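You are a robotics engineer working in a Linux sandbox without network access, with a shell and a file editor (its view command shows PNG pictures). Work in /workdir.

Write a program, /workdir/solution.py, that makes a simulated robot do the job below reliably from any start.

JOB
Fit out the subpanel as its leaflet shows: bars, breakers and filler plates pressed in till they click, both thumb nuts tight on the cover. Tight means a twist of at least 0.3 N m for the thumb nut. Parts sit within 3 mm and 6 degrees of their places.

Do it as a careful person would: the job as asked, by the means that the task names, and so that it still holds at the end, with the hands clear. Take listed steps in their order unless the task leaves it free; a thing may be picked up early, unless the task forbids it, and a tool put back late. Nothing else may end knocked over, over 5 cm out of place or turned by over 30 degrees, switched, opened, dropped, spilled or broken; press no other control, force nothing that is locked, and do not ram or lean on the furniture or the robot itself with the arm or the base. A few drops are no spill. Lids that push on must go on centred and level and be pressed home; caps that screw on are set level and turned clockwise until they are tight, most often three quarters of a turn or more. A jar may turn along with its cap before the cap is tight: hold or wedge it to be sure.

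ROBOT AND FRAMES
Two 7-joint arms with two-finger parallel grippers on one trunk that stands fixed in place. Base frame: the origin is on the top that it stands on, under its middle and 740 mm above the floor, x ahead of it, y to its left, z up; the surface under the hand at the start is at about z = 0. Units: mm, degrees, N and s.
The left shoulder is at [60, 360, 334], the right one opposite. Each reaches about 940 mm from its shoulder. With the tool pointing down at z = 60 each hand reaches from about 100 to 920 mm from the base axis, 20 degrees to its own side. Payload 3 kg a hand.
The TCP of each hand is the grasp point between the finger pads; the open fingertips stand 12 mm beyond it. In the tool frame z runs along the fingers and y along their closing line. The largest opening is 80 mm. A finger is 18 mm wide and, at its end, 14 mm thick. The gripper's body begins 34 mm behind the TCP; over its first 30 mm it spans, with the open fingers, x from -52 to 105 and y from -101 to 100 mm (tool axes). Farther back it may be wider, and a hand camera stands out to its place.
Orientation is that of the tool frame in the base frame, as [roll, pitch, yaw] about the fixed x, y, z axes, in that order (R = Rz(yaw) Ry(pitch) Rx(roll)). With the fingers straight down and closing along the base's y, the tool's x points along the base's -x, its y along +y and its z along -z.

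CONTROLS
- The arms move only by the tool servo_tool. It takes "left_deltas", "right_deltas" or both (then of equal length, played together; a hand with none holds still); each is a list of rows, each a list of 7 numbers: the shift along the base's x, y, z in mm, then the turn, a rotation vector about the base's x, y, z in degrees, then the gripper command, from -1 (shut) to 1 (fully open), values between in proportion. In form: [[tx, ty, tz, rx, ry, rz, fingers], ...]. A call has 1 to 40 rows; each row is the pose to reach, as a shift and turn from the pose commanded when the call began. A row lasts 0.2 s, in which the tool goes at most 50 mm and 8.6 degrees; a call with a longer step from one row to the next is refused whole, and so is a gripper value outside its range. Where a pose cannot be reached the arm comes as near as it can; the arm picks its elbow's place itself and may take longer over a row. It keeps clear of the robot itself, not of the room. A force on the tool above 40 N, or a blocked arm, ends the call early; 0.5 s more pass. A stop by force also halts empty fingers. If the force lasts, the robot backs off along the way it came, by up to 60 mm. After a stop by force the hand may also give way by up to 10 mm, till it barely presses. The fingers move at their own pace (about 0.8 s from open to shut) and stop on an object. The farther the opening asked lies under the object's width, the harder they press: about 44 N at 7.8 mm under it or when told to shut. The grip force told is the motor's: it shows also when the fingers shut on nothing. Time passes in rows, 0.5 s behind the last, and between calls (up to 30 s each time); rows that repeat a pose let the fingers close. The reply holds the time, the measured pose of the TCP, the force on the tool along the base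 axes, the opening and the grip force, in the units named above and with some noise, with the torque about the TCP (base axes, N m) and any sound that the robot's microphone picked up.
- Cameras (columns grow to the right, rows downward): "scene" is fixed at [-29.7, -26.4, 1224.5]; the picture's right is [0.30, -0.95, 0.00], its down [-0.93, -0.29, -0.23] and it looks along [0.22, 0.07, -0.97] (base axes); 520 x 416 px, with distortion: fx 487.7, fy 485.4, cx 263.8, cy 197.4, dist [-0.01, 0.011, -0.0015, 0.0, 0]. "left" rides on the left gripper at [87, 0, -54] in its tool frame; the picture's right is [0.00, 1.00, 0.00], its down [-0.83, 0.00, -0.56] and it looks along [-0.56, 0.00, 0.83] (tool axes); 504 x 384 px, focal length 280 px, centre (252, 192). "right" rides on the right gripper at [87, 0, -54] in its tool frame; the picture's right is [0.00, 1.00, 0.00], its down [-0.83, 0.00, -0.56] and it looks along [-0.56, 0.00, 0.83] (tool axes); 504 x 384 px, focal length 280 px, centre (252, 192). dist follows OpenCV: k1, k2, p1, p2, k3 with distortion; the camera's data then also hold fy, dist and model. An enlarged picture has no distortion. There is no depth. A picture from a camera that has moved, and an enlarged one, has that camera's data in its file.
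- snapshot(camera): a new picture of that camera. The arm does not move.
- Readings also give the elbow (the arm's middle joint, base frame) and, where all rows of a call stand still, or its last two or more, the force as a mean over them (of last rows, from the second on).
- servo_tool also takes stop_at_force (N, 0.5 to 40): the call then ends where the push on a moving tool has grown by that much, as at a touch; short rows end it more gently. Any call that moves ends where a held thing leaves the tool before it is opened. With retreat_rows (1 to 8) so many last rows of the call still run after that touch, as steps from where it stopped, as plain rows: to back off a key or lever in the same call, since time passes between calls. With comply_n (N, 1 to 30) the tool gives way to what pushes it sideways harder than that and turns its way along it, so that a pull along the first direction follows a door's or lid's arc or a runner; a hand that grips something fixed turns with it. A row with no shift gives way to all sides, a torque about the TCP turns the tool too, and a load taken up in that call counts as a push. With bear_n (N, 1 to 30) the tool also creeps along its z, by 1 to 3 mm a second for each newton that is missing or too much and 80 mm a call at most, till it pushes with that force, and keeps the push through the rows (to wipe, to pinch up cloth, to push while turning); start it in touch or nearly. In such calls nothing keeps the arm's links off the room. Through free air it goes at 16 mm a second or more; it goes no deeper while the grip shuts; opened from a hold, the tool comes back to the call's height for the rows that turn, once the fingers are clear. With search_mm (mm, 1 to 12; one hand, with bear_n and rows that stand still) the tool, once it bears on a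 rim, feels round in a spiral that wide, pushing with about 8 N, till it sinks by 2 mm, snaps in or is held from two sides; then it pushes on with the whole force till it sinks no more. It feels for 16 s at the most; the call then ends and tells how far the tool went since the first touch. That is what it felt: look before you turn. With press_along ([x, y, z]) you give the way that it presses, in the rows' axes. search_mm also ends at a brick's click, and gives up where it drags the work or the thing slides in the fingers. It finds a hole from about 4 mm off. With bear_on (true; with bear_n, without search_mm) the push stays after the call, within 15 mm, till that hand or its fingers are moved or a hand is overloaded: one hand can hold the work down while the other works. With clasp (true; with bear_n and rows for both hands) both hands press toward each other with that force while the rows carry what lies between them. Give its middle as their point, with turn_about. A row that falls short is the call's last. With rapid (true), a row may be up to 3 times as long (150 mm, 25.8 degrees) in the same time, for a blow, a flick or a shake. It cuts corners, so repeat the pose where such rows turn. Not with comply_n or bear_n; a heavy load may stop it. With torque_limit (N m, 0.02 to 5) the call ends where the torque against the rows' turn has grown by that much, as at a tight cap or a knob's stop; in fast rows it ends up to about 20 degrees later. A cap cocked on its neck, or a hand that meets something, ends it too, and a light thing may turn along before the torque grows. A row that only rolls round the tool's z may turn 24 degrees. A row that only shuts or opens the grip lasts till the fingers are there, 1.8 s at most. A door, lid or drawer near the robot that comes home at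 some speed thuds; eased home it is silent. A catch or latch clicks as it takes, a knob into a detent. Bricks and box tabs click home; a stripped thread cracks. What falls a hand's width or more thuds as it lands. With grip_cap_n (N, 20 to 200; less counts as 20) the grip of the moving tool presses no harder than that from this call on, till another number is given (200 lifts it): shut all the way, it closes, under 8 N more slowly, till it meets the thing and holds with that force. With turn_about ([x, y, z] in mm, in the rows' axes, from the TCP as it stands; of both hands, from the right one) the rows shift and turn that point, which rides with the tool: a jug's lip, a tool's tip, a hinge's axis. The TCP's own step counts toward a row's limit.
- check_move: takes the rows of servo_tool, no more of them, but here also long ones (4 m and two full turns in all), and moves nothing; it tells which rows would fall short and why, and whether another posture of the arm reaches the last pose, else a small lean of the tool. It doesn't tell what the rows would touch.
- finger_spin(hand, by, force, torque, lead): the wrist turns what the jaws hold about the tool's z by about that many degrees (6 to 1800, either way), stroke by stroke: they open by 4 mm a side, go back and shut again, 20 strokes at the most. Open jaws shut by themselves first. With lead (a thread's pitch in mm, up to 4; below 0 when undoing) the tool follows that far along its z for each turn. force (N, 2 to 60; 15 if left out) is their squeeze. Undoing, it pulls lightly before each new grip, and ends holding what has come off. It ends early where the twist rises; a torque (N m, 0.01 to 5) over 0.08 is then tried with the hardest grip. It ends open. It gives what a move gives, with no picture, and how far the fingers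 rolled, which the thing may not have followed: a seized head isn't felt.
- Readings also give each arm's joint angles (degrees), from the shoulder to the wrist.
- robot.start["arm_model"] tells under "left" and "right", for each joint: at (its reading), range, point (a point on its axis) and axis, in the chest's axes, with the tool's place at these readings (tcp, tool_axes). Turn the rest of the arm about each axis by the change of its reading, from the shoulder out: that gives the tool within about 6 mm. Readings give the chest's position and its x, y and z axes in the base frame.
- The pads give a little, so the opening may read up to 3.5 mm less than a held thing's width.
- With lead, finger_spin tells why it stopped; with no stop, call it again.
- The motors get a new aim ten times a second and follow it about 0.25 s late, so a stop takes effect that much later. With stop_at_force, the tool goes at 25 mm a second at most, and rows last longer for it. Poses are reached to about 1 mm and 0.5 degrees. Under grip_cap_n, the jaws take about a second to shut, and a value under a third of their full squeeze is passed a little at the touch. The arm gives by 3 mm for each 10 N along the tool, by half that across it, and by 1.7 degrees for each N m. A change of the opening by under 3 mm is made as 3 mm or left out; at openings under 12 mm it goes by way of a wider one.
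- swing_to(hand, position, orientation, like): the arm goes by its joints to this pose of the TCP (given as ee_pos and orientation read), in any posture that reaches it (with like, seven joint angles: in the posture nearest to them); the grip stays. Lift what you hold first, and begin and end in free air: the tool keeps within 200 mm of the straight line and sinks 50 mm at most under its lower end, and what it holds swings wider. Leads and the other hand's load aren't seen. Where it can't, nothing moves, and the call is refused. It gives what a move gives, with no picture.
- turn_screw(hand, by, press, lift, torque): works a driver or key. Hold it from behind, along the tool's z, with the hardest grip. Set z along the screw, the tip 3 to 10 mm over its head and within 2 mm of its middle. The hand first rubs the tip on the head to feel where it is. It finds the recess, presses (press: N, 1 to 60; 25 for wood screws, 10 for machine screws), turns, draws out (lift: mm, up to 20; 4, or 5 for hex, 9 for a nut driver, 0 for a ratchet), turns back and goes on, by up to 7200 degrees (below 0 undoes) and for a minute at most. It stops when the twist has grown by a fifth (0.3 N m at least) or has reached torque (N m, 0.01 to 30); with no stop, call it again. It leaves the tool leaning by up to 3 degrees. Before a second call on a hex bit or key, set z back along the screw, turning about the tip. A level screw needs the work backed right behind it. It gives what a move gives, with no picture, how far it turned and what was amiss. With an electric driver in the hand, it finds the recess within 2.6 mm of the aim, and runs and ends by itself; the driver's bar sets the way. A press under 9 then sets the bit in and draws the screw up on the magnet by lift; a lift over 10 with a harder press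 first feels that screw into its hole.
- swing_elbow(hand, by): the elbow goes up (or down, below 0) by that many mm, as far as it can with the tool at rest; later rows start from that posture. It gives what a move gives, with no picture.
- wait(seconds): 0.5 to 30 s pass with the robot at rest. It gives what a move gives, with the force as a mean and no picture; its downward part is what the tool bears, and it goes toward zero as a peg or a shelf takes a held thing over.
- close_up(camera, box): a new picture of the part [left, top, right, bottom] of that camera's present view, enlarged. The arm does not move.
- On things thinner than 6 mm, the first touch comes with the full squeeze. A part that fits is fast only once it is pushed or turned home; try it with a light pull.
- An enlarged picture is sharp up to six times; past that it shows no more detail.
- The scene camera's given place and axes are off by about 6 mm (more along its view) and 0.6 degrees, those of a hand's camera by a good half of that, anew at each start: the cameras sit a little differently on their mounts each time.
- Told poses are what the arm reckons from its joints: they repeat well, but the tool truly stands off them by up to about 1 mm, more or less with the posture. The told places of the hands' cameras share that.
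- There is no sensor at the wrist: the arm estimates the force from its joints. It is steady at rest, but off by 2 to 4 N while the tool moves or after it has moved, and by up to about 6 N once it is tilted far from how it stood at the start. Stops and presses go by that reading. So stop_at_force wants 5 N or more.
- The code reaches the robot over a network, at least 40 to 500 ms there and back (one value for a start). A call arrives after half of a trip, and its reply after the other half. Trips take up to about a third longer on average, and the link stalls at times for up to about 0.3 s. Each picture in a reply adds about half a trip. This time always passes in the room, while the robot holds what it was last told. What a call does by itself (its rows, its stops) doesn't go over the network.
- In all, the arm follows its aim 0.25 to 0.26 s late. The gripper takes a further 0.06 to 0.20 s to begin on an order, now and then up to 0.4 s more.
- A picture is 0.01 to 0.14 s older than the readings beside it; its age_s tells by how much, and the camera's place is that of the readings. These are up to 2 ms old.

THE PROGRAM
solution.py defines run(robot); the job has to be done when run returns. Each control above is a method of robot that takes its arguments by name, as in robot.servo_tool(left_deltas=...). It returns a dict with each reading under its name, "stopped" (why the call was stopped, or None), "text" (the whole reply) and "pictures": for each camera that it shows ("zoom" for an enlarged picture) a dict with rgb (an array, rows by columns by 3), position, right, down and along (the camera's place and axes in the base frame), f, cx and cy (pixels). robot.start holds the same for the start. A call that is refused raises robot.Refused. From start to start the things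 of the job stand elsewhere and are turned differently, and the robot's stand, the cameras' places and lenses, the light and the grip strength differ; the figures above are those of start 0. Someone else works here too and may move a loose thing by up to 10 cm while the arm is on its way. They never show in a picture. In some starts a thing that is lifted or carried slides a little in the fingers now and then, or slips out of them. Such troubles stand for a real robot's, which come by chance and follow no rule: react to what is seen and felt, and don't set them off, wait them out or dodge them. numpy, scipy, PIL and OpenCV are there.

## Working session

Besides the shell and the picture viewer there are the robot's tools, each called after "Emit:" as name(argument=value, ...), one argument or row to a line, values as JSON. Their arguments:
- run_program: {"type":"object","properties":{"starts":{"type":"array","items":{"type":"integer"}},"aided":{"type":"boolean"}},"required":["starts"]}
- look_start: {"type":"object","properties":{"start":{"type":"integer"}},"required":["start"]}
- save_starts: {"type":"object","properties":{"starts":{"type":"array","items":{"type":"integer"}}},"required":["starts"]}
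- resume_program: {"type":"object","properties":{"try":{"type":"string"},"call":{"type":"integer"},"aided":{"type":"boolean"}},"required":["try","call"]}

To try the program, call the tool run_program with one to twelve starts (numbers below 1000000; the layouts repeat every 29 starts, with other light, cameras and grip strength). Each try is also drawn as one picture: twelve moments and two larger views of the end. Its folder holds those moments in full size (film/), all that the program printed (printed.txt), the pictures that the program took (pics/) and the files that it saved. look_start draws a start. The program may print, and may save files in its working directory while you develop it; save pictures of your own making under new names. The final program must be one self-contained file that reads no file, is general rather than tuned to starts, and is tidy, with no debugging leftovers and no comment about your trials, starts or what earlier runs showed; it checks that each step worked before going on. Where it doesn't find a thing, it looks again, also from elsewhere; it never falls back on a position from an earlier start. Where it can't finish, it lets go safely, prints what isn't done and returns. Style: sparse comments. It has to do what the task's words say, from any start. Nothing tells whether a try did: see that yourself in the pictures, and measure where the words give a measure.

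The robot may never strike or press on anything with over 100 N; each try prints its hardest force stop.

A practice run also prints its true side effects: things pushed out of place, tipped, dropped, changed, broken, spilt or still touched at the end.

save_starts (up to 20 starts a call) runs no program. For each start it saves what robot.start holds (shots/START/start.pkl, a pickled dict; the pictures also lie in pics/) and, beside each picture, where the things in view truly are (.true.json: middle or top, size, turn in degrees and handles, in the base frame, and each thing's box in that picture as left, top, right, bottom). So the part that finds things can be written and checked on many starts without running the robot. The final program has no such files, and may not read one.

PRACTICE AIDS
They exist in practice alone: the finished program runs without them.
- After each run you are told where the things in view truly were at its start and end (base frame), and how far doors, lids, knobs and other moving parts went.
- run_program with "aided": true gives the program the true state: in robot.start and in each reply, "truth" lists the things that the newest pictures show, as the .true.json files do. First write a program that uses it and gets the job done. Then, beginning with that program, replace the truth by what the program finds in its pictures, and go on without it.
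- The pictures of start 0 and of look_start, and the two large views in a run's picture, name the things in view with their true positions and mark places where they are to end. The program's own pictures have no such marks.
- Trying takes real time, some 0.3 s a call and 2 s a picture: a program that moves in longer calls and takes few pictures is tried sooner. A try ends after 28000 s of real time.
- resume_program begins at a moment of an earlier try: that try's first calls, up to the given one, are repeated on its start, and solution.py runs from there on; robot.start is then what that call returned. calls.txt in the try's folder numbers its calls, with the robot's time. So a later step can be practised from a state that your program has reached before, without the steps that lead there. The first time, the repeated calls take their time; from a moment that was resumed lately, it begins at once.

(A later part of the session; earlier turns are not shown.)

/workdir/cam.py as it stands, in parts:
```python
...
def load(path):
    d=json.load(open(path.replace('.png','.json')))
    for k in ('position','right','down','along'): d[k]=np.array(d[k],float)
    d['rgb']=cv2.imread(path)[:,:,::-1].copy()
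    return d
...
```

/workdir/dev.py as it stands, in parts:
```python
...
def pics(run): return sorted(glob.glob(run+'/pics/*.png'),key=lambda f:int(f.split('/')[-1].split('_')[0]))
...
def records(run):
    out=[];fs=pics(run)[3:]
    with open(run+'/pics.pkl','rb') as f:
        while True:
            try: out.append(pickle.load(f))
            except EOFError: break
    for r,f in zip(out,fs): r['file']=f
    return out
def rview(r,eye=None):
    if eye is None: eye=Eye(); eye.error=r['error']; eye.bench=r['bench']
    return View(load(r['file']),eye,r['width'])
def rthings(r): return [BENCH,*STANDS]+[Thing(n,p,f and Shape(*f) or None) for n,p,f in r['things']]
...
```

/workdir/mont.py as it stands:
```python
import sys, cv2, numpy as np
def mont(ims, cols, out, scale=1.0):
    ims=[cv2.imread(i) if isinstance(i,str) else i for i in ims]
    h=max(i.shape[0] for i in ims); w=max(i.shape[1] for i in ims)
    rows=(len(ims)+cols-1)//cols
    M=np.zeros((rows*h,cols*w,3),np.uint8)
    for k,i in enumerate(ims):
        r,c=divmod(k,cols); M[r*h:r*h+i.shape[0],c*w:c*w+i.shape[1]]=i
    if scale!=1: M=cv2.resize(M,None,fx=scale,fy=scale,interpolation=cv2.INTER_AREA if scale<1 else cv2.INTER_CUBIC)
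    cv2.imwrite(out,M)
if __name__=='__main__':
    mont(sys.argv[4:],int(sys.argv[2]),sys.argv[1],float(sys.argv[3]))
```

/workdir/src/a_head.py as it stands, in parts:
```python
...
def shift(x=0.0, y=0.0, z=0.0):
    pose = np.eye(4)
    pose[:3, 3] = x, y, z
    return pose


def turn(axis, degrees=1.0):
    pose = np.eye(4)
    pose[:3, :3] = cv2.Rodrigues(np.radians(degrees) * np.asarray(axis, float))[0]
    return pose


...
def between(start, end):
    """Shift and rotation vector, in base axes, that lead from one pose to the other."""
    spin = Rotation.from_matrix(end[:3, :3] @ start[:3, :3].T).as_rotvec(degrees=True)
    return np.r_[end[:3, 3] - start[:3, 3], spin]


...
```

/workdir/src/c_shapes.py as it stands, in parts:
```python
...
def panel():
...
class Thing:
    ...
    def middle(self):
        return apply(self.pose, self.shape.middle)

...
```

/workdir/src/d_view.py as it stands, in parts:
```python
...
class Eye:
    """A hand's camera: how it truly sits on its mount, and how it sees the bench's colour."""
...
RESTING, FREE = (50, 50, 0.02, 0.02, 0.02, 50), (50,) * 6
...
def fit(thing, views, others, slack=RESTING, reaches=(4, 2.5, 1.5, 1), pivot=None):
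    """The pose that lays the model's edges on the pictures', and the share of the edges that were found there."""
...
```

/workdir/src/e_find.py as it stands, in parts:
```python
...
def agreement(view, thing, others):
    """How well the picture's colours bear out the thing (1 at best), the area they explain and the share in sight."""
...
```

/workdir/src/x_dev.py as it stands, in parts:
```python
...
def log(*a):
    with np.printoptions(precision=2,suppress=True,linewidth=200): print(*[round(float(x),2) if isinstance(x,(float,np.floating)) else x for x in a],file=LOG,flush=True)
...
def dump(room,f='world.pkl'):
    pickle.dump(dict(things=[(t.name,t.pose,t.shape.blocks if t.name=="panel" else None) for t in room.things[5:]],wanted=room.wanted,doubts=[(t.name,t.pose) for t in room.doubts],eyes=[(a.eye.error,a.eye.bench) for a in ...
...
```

```bash
cd /workdir && cat src/d_view.py; cat dev.py vw.py; ls runs/051_start180 | head -20; ls runs/051_start180/pics | wc -l
```

```text
# ---------------------------------------------------------------- pictures and edge fitting

# Each paint against the bench, in logarithms: least, usual and most brightness, then red over green and green over blue.
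LOOKS = np.array([
    [-0.9, 0.0, 0.25, 0.0, 0.0],
    [-4.0, -0.9, -0.3, -0.06, -0.11],
    [0.1, 0.45, 2.0, -0.05, -0.08],
    [-1.5, -0.32, 0.3, 0.9, -0.05],
    [-1.5, -0.2, 0.3, -0.42, -0.63],
    [-1.3, -0.13, 0.7, 0.15, 1.15],
    [-1.5, -0.3, 0.3, -0.62, 0.3],
    [-1.3, -0.08, 0.7, 0.17, 0.66],
    [-1.0, -0.2, 0.7, 0.45, 0.35],
    [-0.5, 0.1, 0.5, -0.09, -0.135],
    [-0.7, 0.08, 0.4, 0.15, 0.24],
    [-1.0, 0.1, 2.0, -0.05, -0.1],
    [-9.0, 0.0, 9.0, 0.0, 0.0],
])
TINTS = np.exp(LOOKS[:, [1, 3, 4]] @ np.array([[3, 3, 3], [2, -1, -1], [1, 1, -2]]) / 3)
NEUTRAL, WARM = np.array([-0.06, -0.11]), np.array([0.6, 0.8])
NEAR = 150.0


def tones(rgb):
    logs = np.log(rgb + 6.0)
    return logs.mean(-1), -np.diff(logs, axis=-1)


class Eye:
    """A hand's camera: how it truly sits on its mount, and how it sees the bench's colour."""

    MOUNT = np.array([[0, -0.8268, -0.5625, 87], [1, 0, 0, 0], [0, -0.5625, 0.8268, -54], [0, 0, 0, 1]])

    def __init__(self):
        self.error = np.eye(4)
        self.bench = np.array([140.0, 130.0, 115.0])

    def learn_bench(self, views, things, rank=0.5):
        """Takes the colour of this rank in warmth, among all that no known thing hides."""
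        ground, colours = np.stack(np.meshgrid(np.arange(100, 540, 8), np.arange(-400, 400, 8), [0]), -1)[:, :, 0], []
        for view in views:
            origin, pixels = view.pose[:3, 3], view.project(ground)
            bare = cast([view.fingers, *things], origin, unit(ground - origin).reshape(-1, 3))[1] == TABLE
            colours.append(sample(view.smooth, pixels)[view.inside(pixels) & bare.reshape(ground.shape[:2])])
        colours = np.concatenate(colours)
        warmth = tones(colours)[1].sum(1)
        self.bench = colours[np.abs(warmth - np.quantile(warmth, rank)) < 0.03].mean(0)


class View:
    def __init__(self, picture, eye, opening=80.0):
        self.eye, self.rgb, self.focal = eye, picture["rgb"], picture["f"]
        self.centre = np.array([picture["cx"], picture["cy"]]) - 0.5
        self.size = np.array(self.rgb.shape[1::-1])
        self.told = shift(*picture["position"])
        self.told[:3, :3] = np.transpose([picture["right"], picture["down"], picture["along"]])
        self.smooth = cv2.GaussianBlur(self.rgb.astype(np.float32), (0, 0), 1.0)
        self.fingers = Thing("fingers", self.told @ inverse(Eye.MOUNT), Shape(*finger_blocks(opening, 1.0)))

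    @property
    def pose(self):
        return self.told @ self.eye.error

    def project(self, points, pose=None):
        local = apply(inverse(self.pose if pose is None else pose), points)
        return self.centre + self.focal * local[..., :2] / np.maximum(local[..., 2:], 1)

    def rays(self, pixels):
        flat = (pixels - self.centre) / self.focal
        return unit(np.concatenate([flat, np.ones_like(flat[..., :1])], -1)) @ self.pose[:3, :3].T

    def inside(self, pixels, margin=2):
        return ((pixels >= margin) & (pixels <= self.size - 1 - margin)).all(-1)

    def misfits(self):
        """For each paint a picture of how badly the pixels match it, from 0 to 1."""
        (light, hue), (bench_light, bench_hue) = tones(self.smooth), tones(self.eye.bench)
        light, hue = (light - bench_light).astype(np.float32), (hue - bench_hue).astype(np.float32)
        glare = np.clip((self.smooth.max(2) - 235) / 15, 0, 1)
        light += 0.2 * np.clip((self.smooth.mean(2) - 205) / 45, 0, 1)

        def level(values, weight):
            small = cv2.resize(np.dstack([values, weight > 0]) * weight[..., None], None, fx=1 / 8, fy=1 / 8, interpolation=cv2.INTER_AREA)
            small = cv2.GaussianBlur(small, (0, 0), min(self.focal / 45, 25))
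            return cv2.resize(small[..., :-1] / (small[..., -1:] + 0.03), self.size)

        for first in (True, False, False):
            bare = (np.linalg.norm(hue - 0.3 * (hue @ WARM)[..., None] * WARM, axis=2) < 0.045) & (light > -1.2) & (light < 0.6)
            if bare.mean() > 0.15:
                light -= first * np.quantile(light[bare], 0.6)
                weight = bare * np.exp(-np.square(light / np.where(light > 0, 0.22, 0.35)))
                hue -= level(hue, weight)
                light -= level(light, weight)
        noise = 0.02 + 1.2 / (self.smooth.mean(2) + 6)
        out = []
        for paint, (least, _, most, *usual) in enumerate(LOOKS[:ANY].astype(np.float32)):
            off, width = hue - usual, noise
            if RED <= paint <= COPPER:
                vivid = (usual - NEUTRAL).astype(np.float32)
                off = off - np.clip(off @ vivid / (vivid @ vivid), -0.5, 0.5)[..., None] * vivid
                width = noise + 0.06 * np.linalg.norm(vivid)
            elif paint in (WHITE, METAL):
                width = noise + 0.12 * np.clip(light - 0.1, 0, 0.3)
            elif paint == BLACK:
                width = noise + 0.15 * np.maximum(0, -0.5 - light) + 0.4 * np.maximum(0, -1.2 - light)
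            square = (off ** 2).sum(2) / width ** 2 + ((light - np.clip(light, least, most)) / 0.12) ** 2
            misfit = np.clip((square - 1) / 8, 0, 1)
            out.append((misfit * (1 - 0.8 * glare) if paint in (WHITE, YELLOW, BRASS, METAL) else misfit).astype(np.float32))
        out[BRASS] = np.minimum(out[BRASS], out[WHITE] + 0.4)
        return out + [np.full_like(light, 0.3)]


def sample(image, pixels):
    return cv2.remap(image, pixels.astype(np.float32), None, cv2.INTER_LINEAR, borderMode=cv2.BORDER_REPLICATE)


@dataclass
class Edges:
    """Edge points of a model, and where across each the picture shows that edge."""
    view: View
    points: np.ndarray
    normals: np.ndarray
    found: np.ndarray
    scale: np.ndarray
    weight: np.ndarray

    def misses(self, pose, camera=None):
        pixels = self.view.project(apply(pose, self.points), camera)
        return ((pixels - self.found) * self.normals).sum(1) / self.scale


def find_edges(view, thing, others, reach):
    """Looks for each visible change of paint, and from nearby for each crease, within `reach` mm of where the model has it."""
    local, ways = thing.shape.edges
    points, origin = apply(thing.pose, local), view.pose[:3, 3]
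    across = np.cross(unit(points - origin), ways @ thing.pose[:3, :3].T)
    keep = view.inside(view.project(points), 6) & (np.linalg.norm(across, axis=1) > 0.3)
    local, points, across = local[keep], points[keep], unit(across[keep])
    scene = [thing, view.fingers, *others]
    distance, near = np.linalg.norm(points - origin, axis=1), np.linalg.norm(thing.middle - origin) < NEAR
    (depth_a, paint_a, hit_a), (depth_b, paint_b, hit_b) = (
        cast(scene, origin, unit(points + side * across - origin)) for side in (-0.25, 0.25))
    hidden_a, hidden_b = depth_a < distance - 2, depth_b < distance - 2
    crease = (np.abs(depth_a + depth_b - 2 * distance) > 0.2) & near
    keep = (((paint_a != paint_b) | crease) & ((hit_a == 0) | (hit_b == 0)) & (hit_a != 1) & (hit_b != 1)
            & ~(hidden_a & hidden_b) & ~(hidden_a & (hit_a != 0)) & ~(hidden_b & (hit_b != 0)))
    local, points, across, paint_a, paint_b = (v[keep] for v in (local, points, across, paint_a, paint_b))
    pixels = view.project(points)
    normals = view.project(points + across) - pixels
    tangents = unit(view.project(points + np.cross(across, unit(points - origin))) - pixels)
    normals -= tangents * (normals * tangents).sum(1, keepdims=True)
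    scale, normals = np.linalg.norm(normals, axis=1), unit(normals)
    if not len(points):
        return Edges(view, local, normals, pixels, scale, scale)
    count = int(np.clip(reach * np.median(scale), 2, 30)) * 2 + 2
    steps = np.arange(-count, count + 1) / 2
    lines = pixels[:, None] + steps[:, None] * normals[:, None]
    strips = [sample(view.smooth, lines + k * tangents[:, None]) / view.eye.bench for k in (-1.5, 0, 1.5)]
    profile = sum(strips) / 3
    slope = np.gradient(profile, 0.5, axis=1)
    response = np.einsum("nkc,nc->nk", slope, unit(TINTS[paint_b] - TINTS[paint_a]))
    vague = (np.maximum(paint_a, paint_b) >= METAL) | (np.minimum(paint_a, paint_b) == TABLE) & np.isin(paint_a + paint_b, (BRASS, GREY))
    vague |= near & ((paint_a == BLACK) == (paint_b == BLACK))
    response[vague] = np.linalg.norm(slope[vague], axis=2)
    if near:
        response = (response - np.linalg.norm(strips[2] - strips[0], axis=2) / 3) / np.minimum(1, 0.2 + profile.mean(2))
    best = (response * np.exp(-0.5 * (2 * steps / count) ** 2))[:, 1:-1].argmax(1) + 1
    before, peak, after = (response[np.arange(len(best)), best + k] for k in (-1, 0, 1))
    offset = steps[best] + np.clip(0.25 * (after - before) / np.maximum(2 * peak - before - after, 1e-6), -0.75, 0.75)
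    weight = np.clip(peak / 0.06 - 0.2, 0, 1) * (np.abs(best - count) < count - 1) * np.where(vague, 0.6, 1)
    return Edges(view, local, normals, pixels + offset[:, None] * normals, scale, weight)


RESTING, FREE = (50, 50, 0.02, 0.02, 0.02, 50), (50,) * 6


def nudged(pose, step, pivot):
    return pivot @ stepped(np.eye(4), step) @ inverse(pivot) @ pose


def fit(thing, views, others, slack=RESTING, reaches=(4, 2.5, 1.5, 1), pivot=None):
    """The pose that lays the model's edges on the pictures', and the share of the edges that were found there."""
    step, pivot, share = np.zeros(6), shift(*thing.middle) if pivot is None else pivot, 0.0
    for reach in reaches:
        found = [find_edges(view, thing.at(nudged(thing.pose, step, pivot)), others, reach) for view in views]
        weight = np.concatenate([edges.weight for edges in found])
        if weight.sum() < 8:
            return thing.pose, 0.0

        def misses(trial):
            return np.concatenate([edges.misses(nudged(thing.pose, trial, pivot)) for edges in found])

        step = robust_solve(misses, step, weight, reach / 4, slack)
        tolerance = np.concatenate([np.maximum(0.7, 0.8 / edges.scale) for edges in found])
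        normals = np.concatenate([edges.normals for edges in found])
        rarity = (normals @ np.linalg.inv(normals.T @ normals + (5 + 0.05 * len(normals)) * np.eye(2)) * normals).sum(1)
        share = np.average((np.abs(misses(step)) < tolerance) & (weight > 0.1), weights=rarity)
    return nudged(thing.pose, step, pivot), share


def robust_solve(misses, guess, weight, spread, slack):
    """Gauss-Newton with Cauchy weights; `slack` is how far each unknown may plausibly lie from zero."""
    miss = misses(guess)
    jacobian = np.transpose([(misses(guess + 0.01 * probe) - miss) / 0.01 for probe in np.eye(len(guess))])
    prior, step = 1 / np.square(slack), np.zeros(len(guess))
    for width in (4 * spread, 2 * spread, spread, spread, spread):
        trust = weight / (1 + ((miss + jacobian @ step) / width) ** 2)
        step = -np.linalg.solve(jacobian.T * trust @ jacobian + np.diag(prior), jacobian.T * trust @ miss + prior * guess)
    return guess + step


def calibrate(panel, stations):
    """Fits a camera's mount and the panel's pose to views of the finger pads and the panel; gives the share of edges found, and both.

    Each station is a wide view and close ones, taken where the arm stood a little off its told pose."""
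    eye, guess = stations[0][0].eye, np.zeros(12 + 6 * len(stations))

    def sights(trial):
        own, mount, *offs = trial.reshape(-1, 6)
        pose, eye.error = nudged(panel.pose, own, shift(*panel.middle)), stepped(np.eye(4), mount)
        return [(view, view.fingers if view is views[0] else panel.at(nudged(pose, off, view.fingers.pose)))
                for views, off in zip(stations, offs) for view in views]

    for reach in (8, 6, 4, 3, 2.5, 1.5, 1, 1):
        found = [find_edges(view, thing, [BENCH], reach) for view, thing in sights(guess)]

        def misses(trial):
            return np.concatenate([edges.misses(thing.pose) for edges, (_, thing) in zip(found, sights(trial))])

        play = np.tile((0.7, 0.7, 0.7, 0.15, 0.15, 0.15), len(stations)) * (1 if reach < 4 else 0.02)
        slack = np.r_[RESTING, 5, 5, 10, 0.5, 0.5, 0.5, play]
        guess = robust_solve(misses, guess, np.concatenate([edges.weight for edges in found]), reach / 4, slack)
    shares = [fit(thing, [view], [BENCH], reaches=(1,))[1] for view, thing in sights(guess) if thing is not view.fingers]
    return np.mean(shares), nudged(panel.pose, guess[:6], shift(*panel.middle)), eye.error
import glob,json,sys,time,pickle
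for _f in sorted(glob.glob('/workdir/src/[a-w]_*.py')): exec(compile(open(_f).read(),_f,'exec'))
from cam import load
from mont import mont
np.set_printoptions(precision=2,suppress=True,linewidth=200)
def pics(run): return sorted(glob.glob(run+'/pics/*.png'),key=lambda f:int(f.split('/')[-1].split('_')[0]))
def overlay(view,thing,others=(BENCH,),reach=1.5,scale=1,im=None):
    e=find_edges(view,thing,others,reach)
    if im is None: im=cv2.resize(view.rgb[:,:,::-1],None,fx=scale,fy=scale,interpolation=cv2.INTER_CUBIC)
    m=e.misses(thing.pose)
    for p,r,w in zip(view.project(apply(thing.pose,e.points)),m,e.weight):
        cv2.circle(im,tuple(np.round(((p+.5)*scale-.5)*16).astype(int).tolist()),14,(0,255,0) if abs(r)<.5 and w>.1 else (0,0,255),-1,cv2.LINE_AA,4)
    return im
def v6(T): return between(np.eye(4),T)
NAMES={'white neutral bar':'white bar','green ground bar':'green bar','white main breaker':'main breaker','subpanel cover':'cover'}
def truth_poses(t):
    """candidate poses of a truth entry"""
    n=NAMES.get(t['name'],t['name'])
    if n not in SHAPES: return n,[]
    sh=SHAPES[n]; c=np.array(t['centre'],float)
    if 'breaker' in n and t['tilt']>45: Rs=[turn(Z,t['yaw']+k)@turn(Y,-90) for k in range(0,360,10)]; c[2]=sh.halves[0][0]
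    elif 'bar' in n and t['tilt']>45: Rs=[turn(Z,t['yaw'])@turn(X,s*t['tilt']) for s in (1,-1)]; c[2]=7.4
    else: Rs=[turn(Z,t['yaw'])]
    return n,[shift(*c)@R@shift(*-sh.middle) for R in Rs]
import re,os
def calls(run,pat):
    """(number, hand) of picture calls whose log line matches"""
    return [(int(l.split()[1]),l.split()[2]) for l in open(run+'/log.txt') if l.startswith('#') and re.search(pat,l) and ('close_up' in l or 'snapshot' in l)]
def picfile(run,n):
    ns=[c[0] for c in calls(run,'')]; return pics(run)[3:][ns.index(n)]
def world(run):
    w=pickle.load(open(run+'/world.pkl','rb')); E={}
    for h,(err,b) in zip('lr',w['eyes']): E[h]=Eye(); E[h].error=err; E[h].bench=b
    return [Thing(n,p,f and Shape(*f) or None) for n,p,f in w['things']],E,w
def after(run,pat,cpat='close_up|snapshot'):
    """(call number, hand, line) of the last picture before each log line that matches"""
    out=[];last=None
    for l in open(run+'/log.txt'):
        if l.startswith('#') and re.search(cpat,l): last=(int(l.split()[1]),l.split()[2])
        if re.search(pat,l) and last: out.append((*last,' '.join(l.split())))
    return out
def records(run):
    out=[];fs=pics(run)[3:]
    with open(run+'/pics.pkl','rb') as f:
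        while True:
            try: out.append(pickle.load(f))
            except EOFError: break
    for r,f in zip(out,fs): r['file']=f
    return out
def rview(r,eye=None):
    if eye is None: eye=Eye(); eye.error=r['error']; eye.bench=r['bench']
    return View(load(r['file']),eye,r['width'])
def rthings(r): return [BENCH,*STANDS]+[Thing(n,p,f and Shape(*f) or None) for n,p,f in r['things']]
class Fake:
    def __init__(s,n): s.start=pickle.load(open(f'/workdir/shots/{n%29}/start.pkl','rb'))
"""vw.py RUN cols scale n n n : pictures with the believed things (before the picture) drawn -> tmp/a.png"""
from dev import *
run='runs/'+sys.argv[1]; R={r['n']:r for r in records(run)}; ims=[]; ns=sorted(R)
for a in sys.argv[4:]:
    raw=a.endswith('r'); n=int(a.rstrip('r')); n=min(ns,key=lambda k:abs(k-n)); r=R[n]; v=rview(r); T=rthings(r); sc=float(sys.argv[3])*504/v.size[0]
    im=cv2.resize(v.rgb[:,:,::-1],None,fx=sc,fy=sc,interpolation=cv2.INTER_AREA)
    if not raw:
        for t in ([Thing(r['load'][0],v.fingers.pose@r['load'][1])] if r['load'] else T[5:]):
            try: im=overlay(v,t,[o for o in T if o is not t],scale=sc,im=im)
            except Exception as e: pass
    cv2.putText(im,f"{n} {r['hand'][0]} {r['who'][5:]}",(3,14),0,.45,(0,255,255),1); ims.append(im)
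c=int(sys.argv[2]); h,w=max(i.shape[0] for i in ims),max(i.shape[1] for i in ims); M=np.zeros((h*-(-len(ims)//c),w*c,3),np.uint8)
for k,i in enumerate(ims): M[k//c*h:k//c*h+i.shape[0],k%c*w:k%c*w+i.shape[1]]=i
cv2.imwrite('tmp/a.png',M)
calls.txt
film
film.png
log.txt
pics
pics.pkl
printed.txt
solution.py
w1017.pkl
w1123.pkl
w1234.pkl
w1342.pkl
w211.pkl
w222.pkl
w236.pkl
w253.pkl
w268.pkl
w282.pkl
w296.pkl
w307.pkl
978
```

```bash
cd /workdir && export OMP_NUM_THREADS=1 && grep -B1 "locate.*\[5[3-9][0-9]\.[0-9]* *-[0-9][0-9]\." runs/051_start180/log.txt | grep -v "^--" | cut -c1-130 | paste - - | head -30; python3 vw.py 051_start180 3 0.8 127r 131r 133r
```

```text
# 131 r look<take_stock<g close_up	   locate 1.1s ['blue breaker'] [566.07 -23.5   15.  ] -> None
# 132 r look<take_stock<g close_up	   locate 2.5s ['main breaker', 'white bar'] [553.22 -43.97  15.  ] -> None
# 133 r look<take_stock<g close_up	   locate 1.7s ['filler plate', 'blue breaker'] [545.13 -57.94  15.  ] -> None
# 140 r look<take_stock<g close_up	   locate 2.5s ['main breaker', 'white bar'] [553.3  -37.47  15.  ] -> None
# 142 r look<take_stock<g close_up	   locate 1.7s ['filler plate', 'blue breaker'] [543.59 -56.03  15.  ] -> None
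# 175 r look<take_stock<g close_up	   locate 2.6s ['main breaker', 'white bar'] [554.05 -36.61  15.  ] -> None
# 176 r look<take_stock<g close_up	   locate 1.7s ['filler plate', 'blue breaker'] [536.08 -46.6   15.  ] -> filler plate [537.86 -48.35  11.  ] z [-0.  0.  1.] x [0
# 180 r look<take_stock<g close_up	   locate 1.3s ['yellow breaker'] [555.86 -37.43  15.  ] -> None
# 181 r look<take_stock<g close_up	   locate 0.4s ['thumb nut'] [555.86 -37.43  15.  ] -> None
# 183 r look<take_stock<g close_up	   locate 2.5s ['main breaker', 'white bar'] [553.66 -35.12  15.  ] -> None
# 186 r look<take_stock<g close_up	   locate 1.6s ['filler plate', 'blue breaker'] [546.   -59.06  15.  ] -> None
# 195 l look<take_stock<g close_up	   locate 1.6s ['filler plate', 'blue breaker'] [540.33 -37.24  15.  ] -> None
# 432 r look<take_stock<g close_up	   locate 1.8s ['filler plate', 'blue breaker'] [544.28 -61.69  15.  ] -> None
# 437 r look<take_stock<g close_up	   locate 1.0s ['blue breaker'] [569.33 -21.35  15.  ] -> None
# 440 r look<take_stock<g close_up	   locate 1.5s ['filler plate', 'blue breaker'] [547.71 -63.38  15.  ] -> None
# 446 r look<take_stock<g close_up	   locate 1.7s ['filler plate', 'blue breaker'] [544.47 -56.44  15.  ] -> None
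# 706 r look<take_stock<g close_up	   locate 1.2s ['blue breaker'] [566.63 -24.36  15.  ] -> None
# 707 r look<take_stock<g close_up	   locate 1.6s ['filler plate', 'blue breaker'] [544.79 -55.11  15.  ] -> None
# 711 r look<take_stock<g close_up	   locate 1.2s ['filler plate', 'blue breaker'] [545.27 -56.82  15.  ] -> None
# 742 r look<take_stock<g close_up	   locate 1.9s ['filler plate', 'blue breaker'] [540.42 -60.26  15.  ] -> filler plate [538.25 -47.78  11.  ] z [-0. -0.  1.] x [0
# 748 r look<take_stock<g close_up	   locate 1.3s ['filler plate', 'blue breaker'] [555.27 -72.86  15.  ] -> None
# 755 l look<take_stock<g close_up	   locate 1.8s ['filler plate', 'blue breaker'] [544.15 -52.9   15.  ] -> None
# 817 r look<take_stock<g close_up	   locate 1.9s ['filler plate', 'blue breaker'] [545.55 -55.82  15.  ] -> filler plate [552.81 -70.57  11.  ] z [-0. -0.  1.] x [0
# 821 r look<take_stock<g close_up	   locate 1.7s ['filler plate', 'blue breaker'] [542.69 -53.63  15.  ] -> None
# 853 r look<take_stock<g close_up	   locate 2.0s ['filler plate', 'blue breaker'] [539.62 -55.16  15.  ] -> None
# 860 r look<take_stock<g close_up	   locate 1.4s ['filler plate', 'blue breaker'] [563.65 -87.5   15.  ] -> None
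# 866 l look<take_stock<g close_up	   locate 1.7s ['filler plate', 'blue breaker'] [540.43 -38.54  15.  ] -> None
# 926 l look<take_stock<g close_up	   locate 0.9s ['blue breaker'] [565.7  -27.01  15.  ] -> None
# 927 l look<take_stock<g close_up	   locate 1.8s ['filler plate', 'blue breaker'] [546.03 -61.54  15.  ] -> None
# 933 r look<take_stock<g close_up	   locate 1.0s ['blue breaker'] [567.   -22.37  15.  ] -> None
```

View /workdir/tmp/a.png

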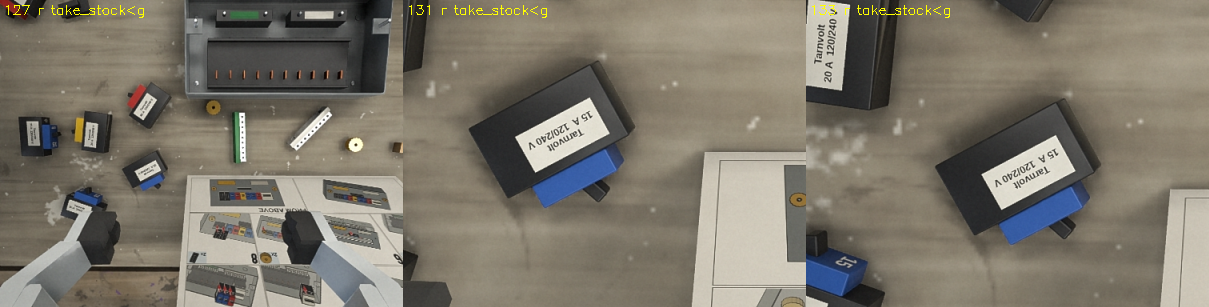

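```bash
cd /workdir && export OMP_NUM_THREADS=1 && grep -n "best_fit" runs/051_start180/log.txt | cut -c1-170; grep -n "leaflet" -A6 src/c_shapes.py | head -40; python3 - <<'E'
from dev import *
run='runs/051_start180'; R=records(run)
print([(r['n'],r['who'][5:30]) for r in R[:6]])
for t in R[-1]['truth']+R[3]['truth']+R[2]['truth']:
    if 'leaflet' in t['name']: print(t)
r=[r for r in R if r['n']==131][0]; T=rthings(r)
for t in T[5:]: print(t.name,t.middle,between(np.eye(4),t.pose))
E
python3 vw.py 051_start180 3 0.8 127 11 15
```

```text
11:   best_fit 1.8s panel [321.94 195.57  40.51] z [0. 0. 1.] x [ 0.01 -1.    0.  ] 0.24
20:   best_fit 5.9s leaflet [714.86 237.37  92.54] z [-0.88  0.    0.47] x [-0.01 -1.    0.  ] 0.37
92:   best_fit 5.8s leaflet [721.12 129.52  92.54] z [-0.88  0.    0.47] x [-0. -1. -0.] 0.38
96:   best_fit 0.1s cover [392.59 633.21  28.84] z [0.02 0.16 0.99] x [-1.    0.02  0.01] 0.9
103:   best_fit 0.8s rest [397.97 539.98   8.99] z [ 0. -0.  1.] x [0.11 0.99 0.  ] 0.29
163:    "leaflet": Shape((WHITE, span(210), (0, 300), (-3, 0)), (ANY, span(208), (0, 300), (-170, -3))),
164-}
165-
166-
167-@dataclass(eq=False)
168-class Thing:
169-    name: str
[(5, 'find_panel<get_bearings'), (10, 'find_panel<get_bearings'), (15, 'get_bearings<get_bearings'), (18, 'get_bearings<get_bearings'), (23, 'calibrate<g'), (24, 'calibrate<g')]
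{'name': 'subpanel leaflet', 'centre': [664.0, 240.0, 133.0], 'size': [420.0, 193.0, 265.0], 'yaw': -90.0, 'tilt': 0, 'foot_top_z': [0.0, 265.0]}
{'name': 'manifold leaflet', 'centre': [886.0, 230.0, 133.0], 'size': [420.0, 193.0, 265.0], 'yaw': 90.0, 'tilt': 0, 'foot_top_z': [0.0, 265.0]}
{'name': 'subpanel leaflet', 'centre': [664.0, 240.0, 133.0], 'size': [420.0, 193.0, 265.0], 'yaw': -90.0, 'tilt': 0, 'foot_top_z': [0.0, 265.0]}
{'name': 'subpanel leaflet', 'centre': [664.0, 240.0, 133.0], 'size': [420.0, 193.0, 265.0], 'yaw': -90.0, 'tilt': 0, 'foot_top_z': [0.0, 265.0]}
panel [324.26 200.58  40.51] [324.26 200.57   0.01  -0.01  -0.   -90.06]
leaflet [721.12 129.52  92.54] [575.62 129.66   0.04  48.23 -48.26 -80.36]
cover [392.39 632.8   29.85] [392.15 630.7   17.53   1.56  15.1  178.09]
rest [397.97 539.98   8.99] [397.97 539.98  -0.01   0.01   0.    83.48]
thumb nut [502.77 356.06   9.  ] [502.77 356.06  -0.    -0.    -0.    -8.97]
thumb nut [431.59  80.16   9.  ] [431.59  80.16  -0.     0.    -0.   -11.35]
white bar [473.02 270.79   7.41] [464.94 262.27   9.9   45.32 113.59  91.98]
main breaker [ 95.74 125.45  25.25] [129.69 119.3   25.2   -8.07 -89.74  -8.07]
red breaker [ 233.76 -284.47   12.55] [ 205.34 -264.91   12.5   107.57  -33.45  107.57]
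red breaker [421.4  -49.88  12.55] [441.24 -21.66  12.5   42.8  -82.42  42.8 ]
yellow breaker [ 477.18 -158.2    12.55] [ 482.5  -124.12   12.5    62.71  -73.25   62.71]
filler plate [ 247.52 -179.     11.  ] [ 247.52 -179.     -0.      0.      0.     14.45]
filler plate [ 155.43 -112.68   11.  ] [ 155.43 -112.68   -0.      0.     -0.    170.35]
green bar [489.08 135.81   7.41] [ 489.61  124.08    9.9     3.12 -138.6  -112.24]
blue breaker [ 487.36 -253.17   12.55] [ 487.23 -287.67   12.5   -69.44  -69.18  -69.44]
blue breaker [ 624.2  -173.19   12.55] [ 656.47 -185.39   12.5   -16.25  -88.93  -16.25]
```

View /workdir/tmp/a.png

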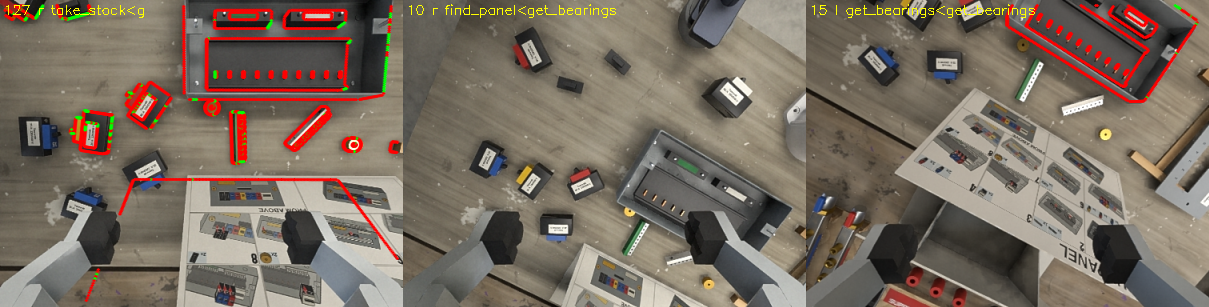

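```bash
cd /workdir && export OMP_NUM_THREADS=1 && cat > tmp/lf0.py <<'E'
import sys; sys.path.insert(0,'/workdir')
from dev import *
for run in sorted(glob.glob('runs/03[0478]_*')+glob.glob('runs/051_*')):
    if not os.path.exists(run+'/pics.pkl'): continue
    tr=None; first=None
    with open(run+'/pics.pkl','rb') as f:
        for _ in range(12):
            try: r=pickle.load(f)
            except EOFError: break
            for t in r['truth']:
                if t['name']=='subpanel leaflet': tr=t
    L=[l for l in open(run+'/log.txt') if 'best_fit' in l and 'leaflet' in l]
    if not tr: continue
    out=[]
    for l in L:
        v=[float(x) for x in re.findall(r'-?\d+\.?\d*',l.split('leaflet')[1])]
        a=np.radians(tr['yaw']); ax=np.array([np.cos(a),np.sin(a)]); ay=np.array([-np.sin(a),np.cos(a)])
        d=np.array(v[:2])-tr['centre'][:2]
        out.append(f"{d@ax:5.0f} {d@ay-54:4.0f} {np.degrees(np.arctan2(v[7],v[6]))-tr['yaw']:3.0f} ({v[-1]:.2f})")
    print(run[5:8],run.split('start')[1],int(run.split('start')[1])%29,'|'.join(out))
E
python3 tmp/lf0.py | awk '{printf "%-70s%s", $0, (NR%2?"":"\n")}'
```

```text
030 101 14    -0   -3   2 (0.35)|   -1   -5   0 (0.42)                030 102 15     7   -2  -0 (0.44)|   -0   -5   0 (0.51)                
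030 103 16     6   -3  -1 (0.36)|   -1   -5   0 (0.44)                030 104 17    -1   -5   2 (0.31)|   -1   -6   0 (0.49)                
030 107 20    -1   -9   0 (0.31)|    0   -6   0 (0.33)                030 108 21    -2   -9   0 (0.50)|    1   -6   0 (0.51)                
030 109 22     8   -6   2 (0.37)|    0   -5  -0 (0.43)                030 110 23    -2   -8  -0 (0.49)|   -2   -5  -1 (0.45)                
030 111 24     2   -1   2 (0.39)|   -1   -6   0 (0.44)                030 112 25     2   -2  -0 (0.43)|    0   -5  -0 (0.42)                
030 113 26     0   -6   1 (0.32)|   -1   -4   0 (0.35)                030 114 27    -3   10   0 (0.42)|   -1   -4   0 (0.46)                
034 116 0    -0   -4   0 (0.39)|    1   -5  -0 (0.43)                 034 117 1    -2   -2   0 (0.46)|   -1   -4  -1 (0.44)                 
034 120 4     2   -2   2 (0.24)|   -1   -4   0 (0.46)                 034 122 6     1   -7  -1 (0.35)|    0   -6   0 (0.38)                 
034 123 7     4   -2  -0 (0.38)|    1   -6  -0 (0.48)                 034 124 8    -2   -1   1 (0.32)|    0   -4  -0 (0.44)                 
034 125 9     3   -4   0 (0.39)|    1   -3   0 (0.45)                 034 132 16     2   -7   0 (0.38)|    1   -5   0 (0.43)                
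034 134 18    -2   -4   1 (0.36)|   -2   -5   1 (0.42)                034 139 23    -4   -2  -1 (0.45)|   -1   -6  -1 (0.46)                
034 142 26     2    2   1 (0.37)|   -1   -5   0 (0.40)                034 144 28    -1   -1   0 (0.44)|   -2   -5   0 (0.46)                
037 117 1    -2   -2   0 (0.46)|   -0   -5  -1 (0.43)                 037 142 26     2    2   1 (0.34)|   -1   -6   0 (0.40)                
037 146 1    -2   -2   1 (0.35)|   -0   -5   0 (0.41)                 037 147 2     2   -4   2 (0.34)|    0   -6   0 (0.37)                 
037 148 3     2   -7   0 (0.43)|    1   -5   0 (0.43)                 037 150 5    -6   -8   1 (0.43)|   -1   -6   0 (0.45)                 
037 155 10     4   -3  -0 (0.42)|    1   -3  -0 (0.47)                037 156 11     0   -3   0 (0.42)|    2   -6  -1 (0.39)                
037 157 12    -6   -6  -1 (0.44)|   -1   -5  -1 (0.40)                037 158 13     4   -4  -1 (0.29)|    1   -5  -1 (0.47)                
037 159 14   -10    7   0 (0.37)|   -1   -7   0 (0.36)                037 171 26    -1   -0  -1 (0.46)|    0   -5   0 (0.39)                
038 145 0    -3   -7   0 (0.42)|   -1   -5  -0 (0.41)                 038 148 3     2   -7   0 (0.43)|    2   -5   0 (0.43)                 
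038 155 10     4   -3  -0 (0.41)|    1   -4  -0 (0.48)                038 160 15     4   -2   0 (0.53)|   -1   -4   0 (0.50)                
038 162 17    -5   -2   1 (0.33)|   -0   -6   0 (0.42)                038 164 19    -4   -7   0 (0.32)|   -1   -5   0 (0.37)                
038 165 20     2   -2   0 (0.45)|   -9    5   0 (0.42)                038 166 21     1   -7   0 (0.40)|    0   -5   0 (0.44)                
038 167 22    -4    1   2 (0.40)|    1   -6  -0 (0.38)                038 169 24     1    2   0 (0.48)|   -1   -6   0 (0.42)                
038 170 25     2   -7  -0 (0.40)|    0   -6  -0 (0.41)                038 172 27    -2  -12   0 (0.37)|   -0   -7   0 (0.39)                
051 173 28    -1   -3   0 (0.41)|   -1   -6   0 (0.40)                051 174 0     0   -4  -0 (0.42)|   -0   -5   0 (0.45)                 
051 175 1    -0   -2   2 (0.34)|   -0   -5   0 (0.39)                 051 176 2    -0   -1   1 (0.37)|   -0   -5   1 (0.39)                 
051 177 3     2   -5   0 (0.41)|   -1   -6   0 (0.45)                 051 178 4     4   -3   0 (0.37)|    1   -5   0 (0.45)                 
051 179 5    -2   -7   0 (0.45)|    0   -5   0 (0.44)                 051 180 6     3   -3  -1 (0.37)|  110    3   0 (0.38)                 
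051 181 7     5   -6  -1 (0.42)|    0   -6  -1 (0.43)                 051 182 8    -6    0  -0 (0.40)|    1   -3  -0 (0.47)                 
051 183 9     6   -9   0 (0.44)|   -1   -5   0 (0.44)                 051 184 10     5   -1  -0 (0.36)|    1   -5  -0 (0.50)                
```

```bash
cd /workdir && export OMP_NUM_THREADS=1 && cat > tmp/lf1.py <<'E'
import sys; sys.path.insert(0,'/workdir')
from dev import *
out={}
for run in sorted(glob.glob('runs/051_*')):
    R=records(run); late=[r for r in R if 'find_cover' in r['who']][0]
    tr=[t for r in R[:12] for t in r['truth'] if t['name']=='subpanel leaflet'][0]
    vs=[r for r in R if r['who'].startswith('look<get_bearings')]
    eyes={}
    for h in 'left','right':
        r=[r for r in R if r['hand']==h][-1]; e=Eye(); e.error=r['error']; e.bench=r['bench']; eyes[h]=e
    T=[t for t in rthings(late) if t.name!='leaflet']; panel=[t for t in T if t.name=='panel'][0]
    for stage in 0,1:
        views=[rview(r,eyes[r['hand']] if stage else None) for r in vs]
        x,y,_=panel.middle; rows=[]
        for back in range(190,330,40):
            for side in range(-80,201,40):
                t=Thing('leaflet',shift(x+back,y+side)@turn(Z,-90)@turn(X,62))
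                t.pose,share=fit(t,views,T,RESTING,(20,14,10,6,4,3))
                ag=np.array([agreement(v,t,T) for v in views])
                a=np.radians(tr['yaw']); d=t.middle[:2]-tr['centre'][:2]
                err=np.hypot(d@(np.cos(a),np.sin(a)),d@(-np.sin(a),np.cos(a))-49)
                rows.append((err,share,ag[:,0].max(),ag[:,0].mean(),ag[:,1].sum()))
        rows=np.array(rows); ok=rows[:,0]<15; out[run,stage]=rows
        s=''
        for nm,sc in (('old',rows[:,1]*rows[:,2]),('mean',rows[:,1]*rows[:,3]),('gain',rows[:,4]/1e5),('sg',rows[:,1]*rows[:,4]/1e5)):
            s+=f" {nm} {sc[ok].max() if ok.any() else 0:.2f}/{sc[rows[:,0]>25].max():.2f}"
        print(run[-3:],stage,len(views),'n_ok',ok.sum(),s,flush=True)
pickle.dump(out,open('tmp/lf1.pkl','wb'))
E
python3 tmp/lf1.py
```

```text
173 0 2 n_ok 2  old 0.41/0.30 mean 0.40/0.29 gain 1.03/0.92 sg 0.51/0.28
173 1 2 n_ok 3  old 0.39/0.31 mean 0.38/0.30 gain -0.00/-0.03 sg -0.00/-0.01
174 0 2 n_ok 1  old 0.42/0.26 mean 0.42/0.25 gain 0.95/0.92 sg 0.48/0.26
174 1 2 n_ok 1  old 0.45/0.26 mean 0.45/0.26 gain 0.47/0.56 sg 0.25/0.15
175 0 2 n_ok 4  old 0.34/0.26 mean 0.34/0.26 gain 1.46/1.23 sg 0.60/0.37
175 1 2 n_ok 4  old 0.40/0.24 mean 0.39/0.23 gain 1.39/1.17 sg 0.66/0.30
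176 0 2 n_ok 4  old 0.37/0.35 mean 0.37/0.35 gain 1.36/1.14 sg 0.66/0.32
176 1 2 n_ok 3  old 0.39/0.28 mean 0.39/0.28 gain 1.37/1.14 sg 0.69/0.32
177 0 2 n_ok 3  old 0.41/0.33 mean 0.41/0.32 gain 1.36/1.21 sg 0.64/0.47
177 1 2 n_ok 2  old 0.45/0.30 mean 0.45/0.29 gain 1.23/1.14 sg 0.66/0.36
178 0 2 n_ok 2  old 0.37/0.22 mean 0.36/0.22 gain 1.28/1.18 sg 0.55/0.33
178 1 2 n_ok 2  old 0.43/0.28 mean 0.42/0.28 gain 0.40/0.33 sg 0.21/0.08
179 0 2 n_ok 2  old 0.45/0.29 mean 0.44/0.29 gain 1.37/1.16 sg 0.78/0.35
179 1 2 n_ok 2  old 0.44/0.27 mean 0.43/0.27 gain 1.36/1.14 sg 0.75/0.39
180 0 2 n_ok 3  old 0.38/0.27 mean 0.38/0.26 gain 1.29/1.09 sg 0.58/0.31
180 1 2 n_ok 2  old 0.38/0.38 mean 0.38/0.35 gain 1.23/1.10 sg 0.56/0.42
181 0 2 n_ok 4  old 0.42/0.29 mean 0.42/0.29 gain 1.27/1.07 sg 0.65/0.28
181 1 2 n_ok 4  old 0.43/0.24 mean 0.43/0.24 gain 0.66/0.51 sg 0.34/0.10
182 0 2 n_ok 4  old 0.40/0.23 mean 0.39/0.21 gain 1.31/1.22 sg 0.60/0.33
182 1 2 n_ok 4  old 0.44/0.25 mean 0.44/0.24 gain 1.16/1.10 sg 0.61/0.27
183 0 2 n_ok 3  old 0.44/0.28 mean 0.43/0.28 gain 0.60/0.45 sg 0.31/0.14
183 1 2 n_ok 3  old 0.43/0.29 mean 0.42/0.29 gain 0.13/0.12 sg 0.07/0.02
184 0 2 n_ok 1  old 0.35/0.20 mean 0.35/0.20 gain 1.28/1.22 sg 0.54/0.25
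184 1 2 n_ok 2  old 0.49/0.29 mean 0.49/0.28 gain 1.15/1.06 sg 0.68/0.28
```

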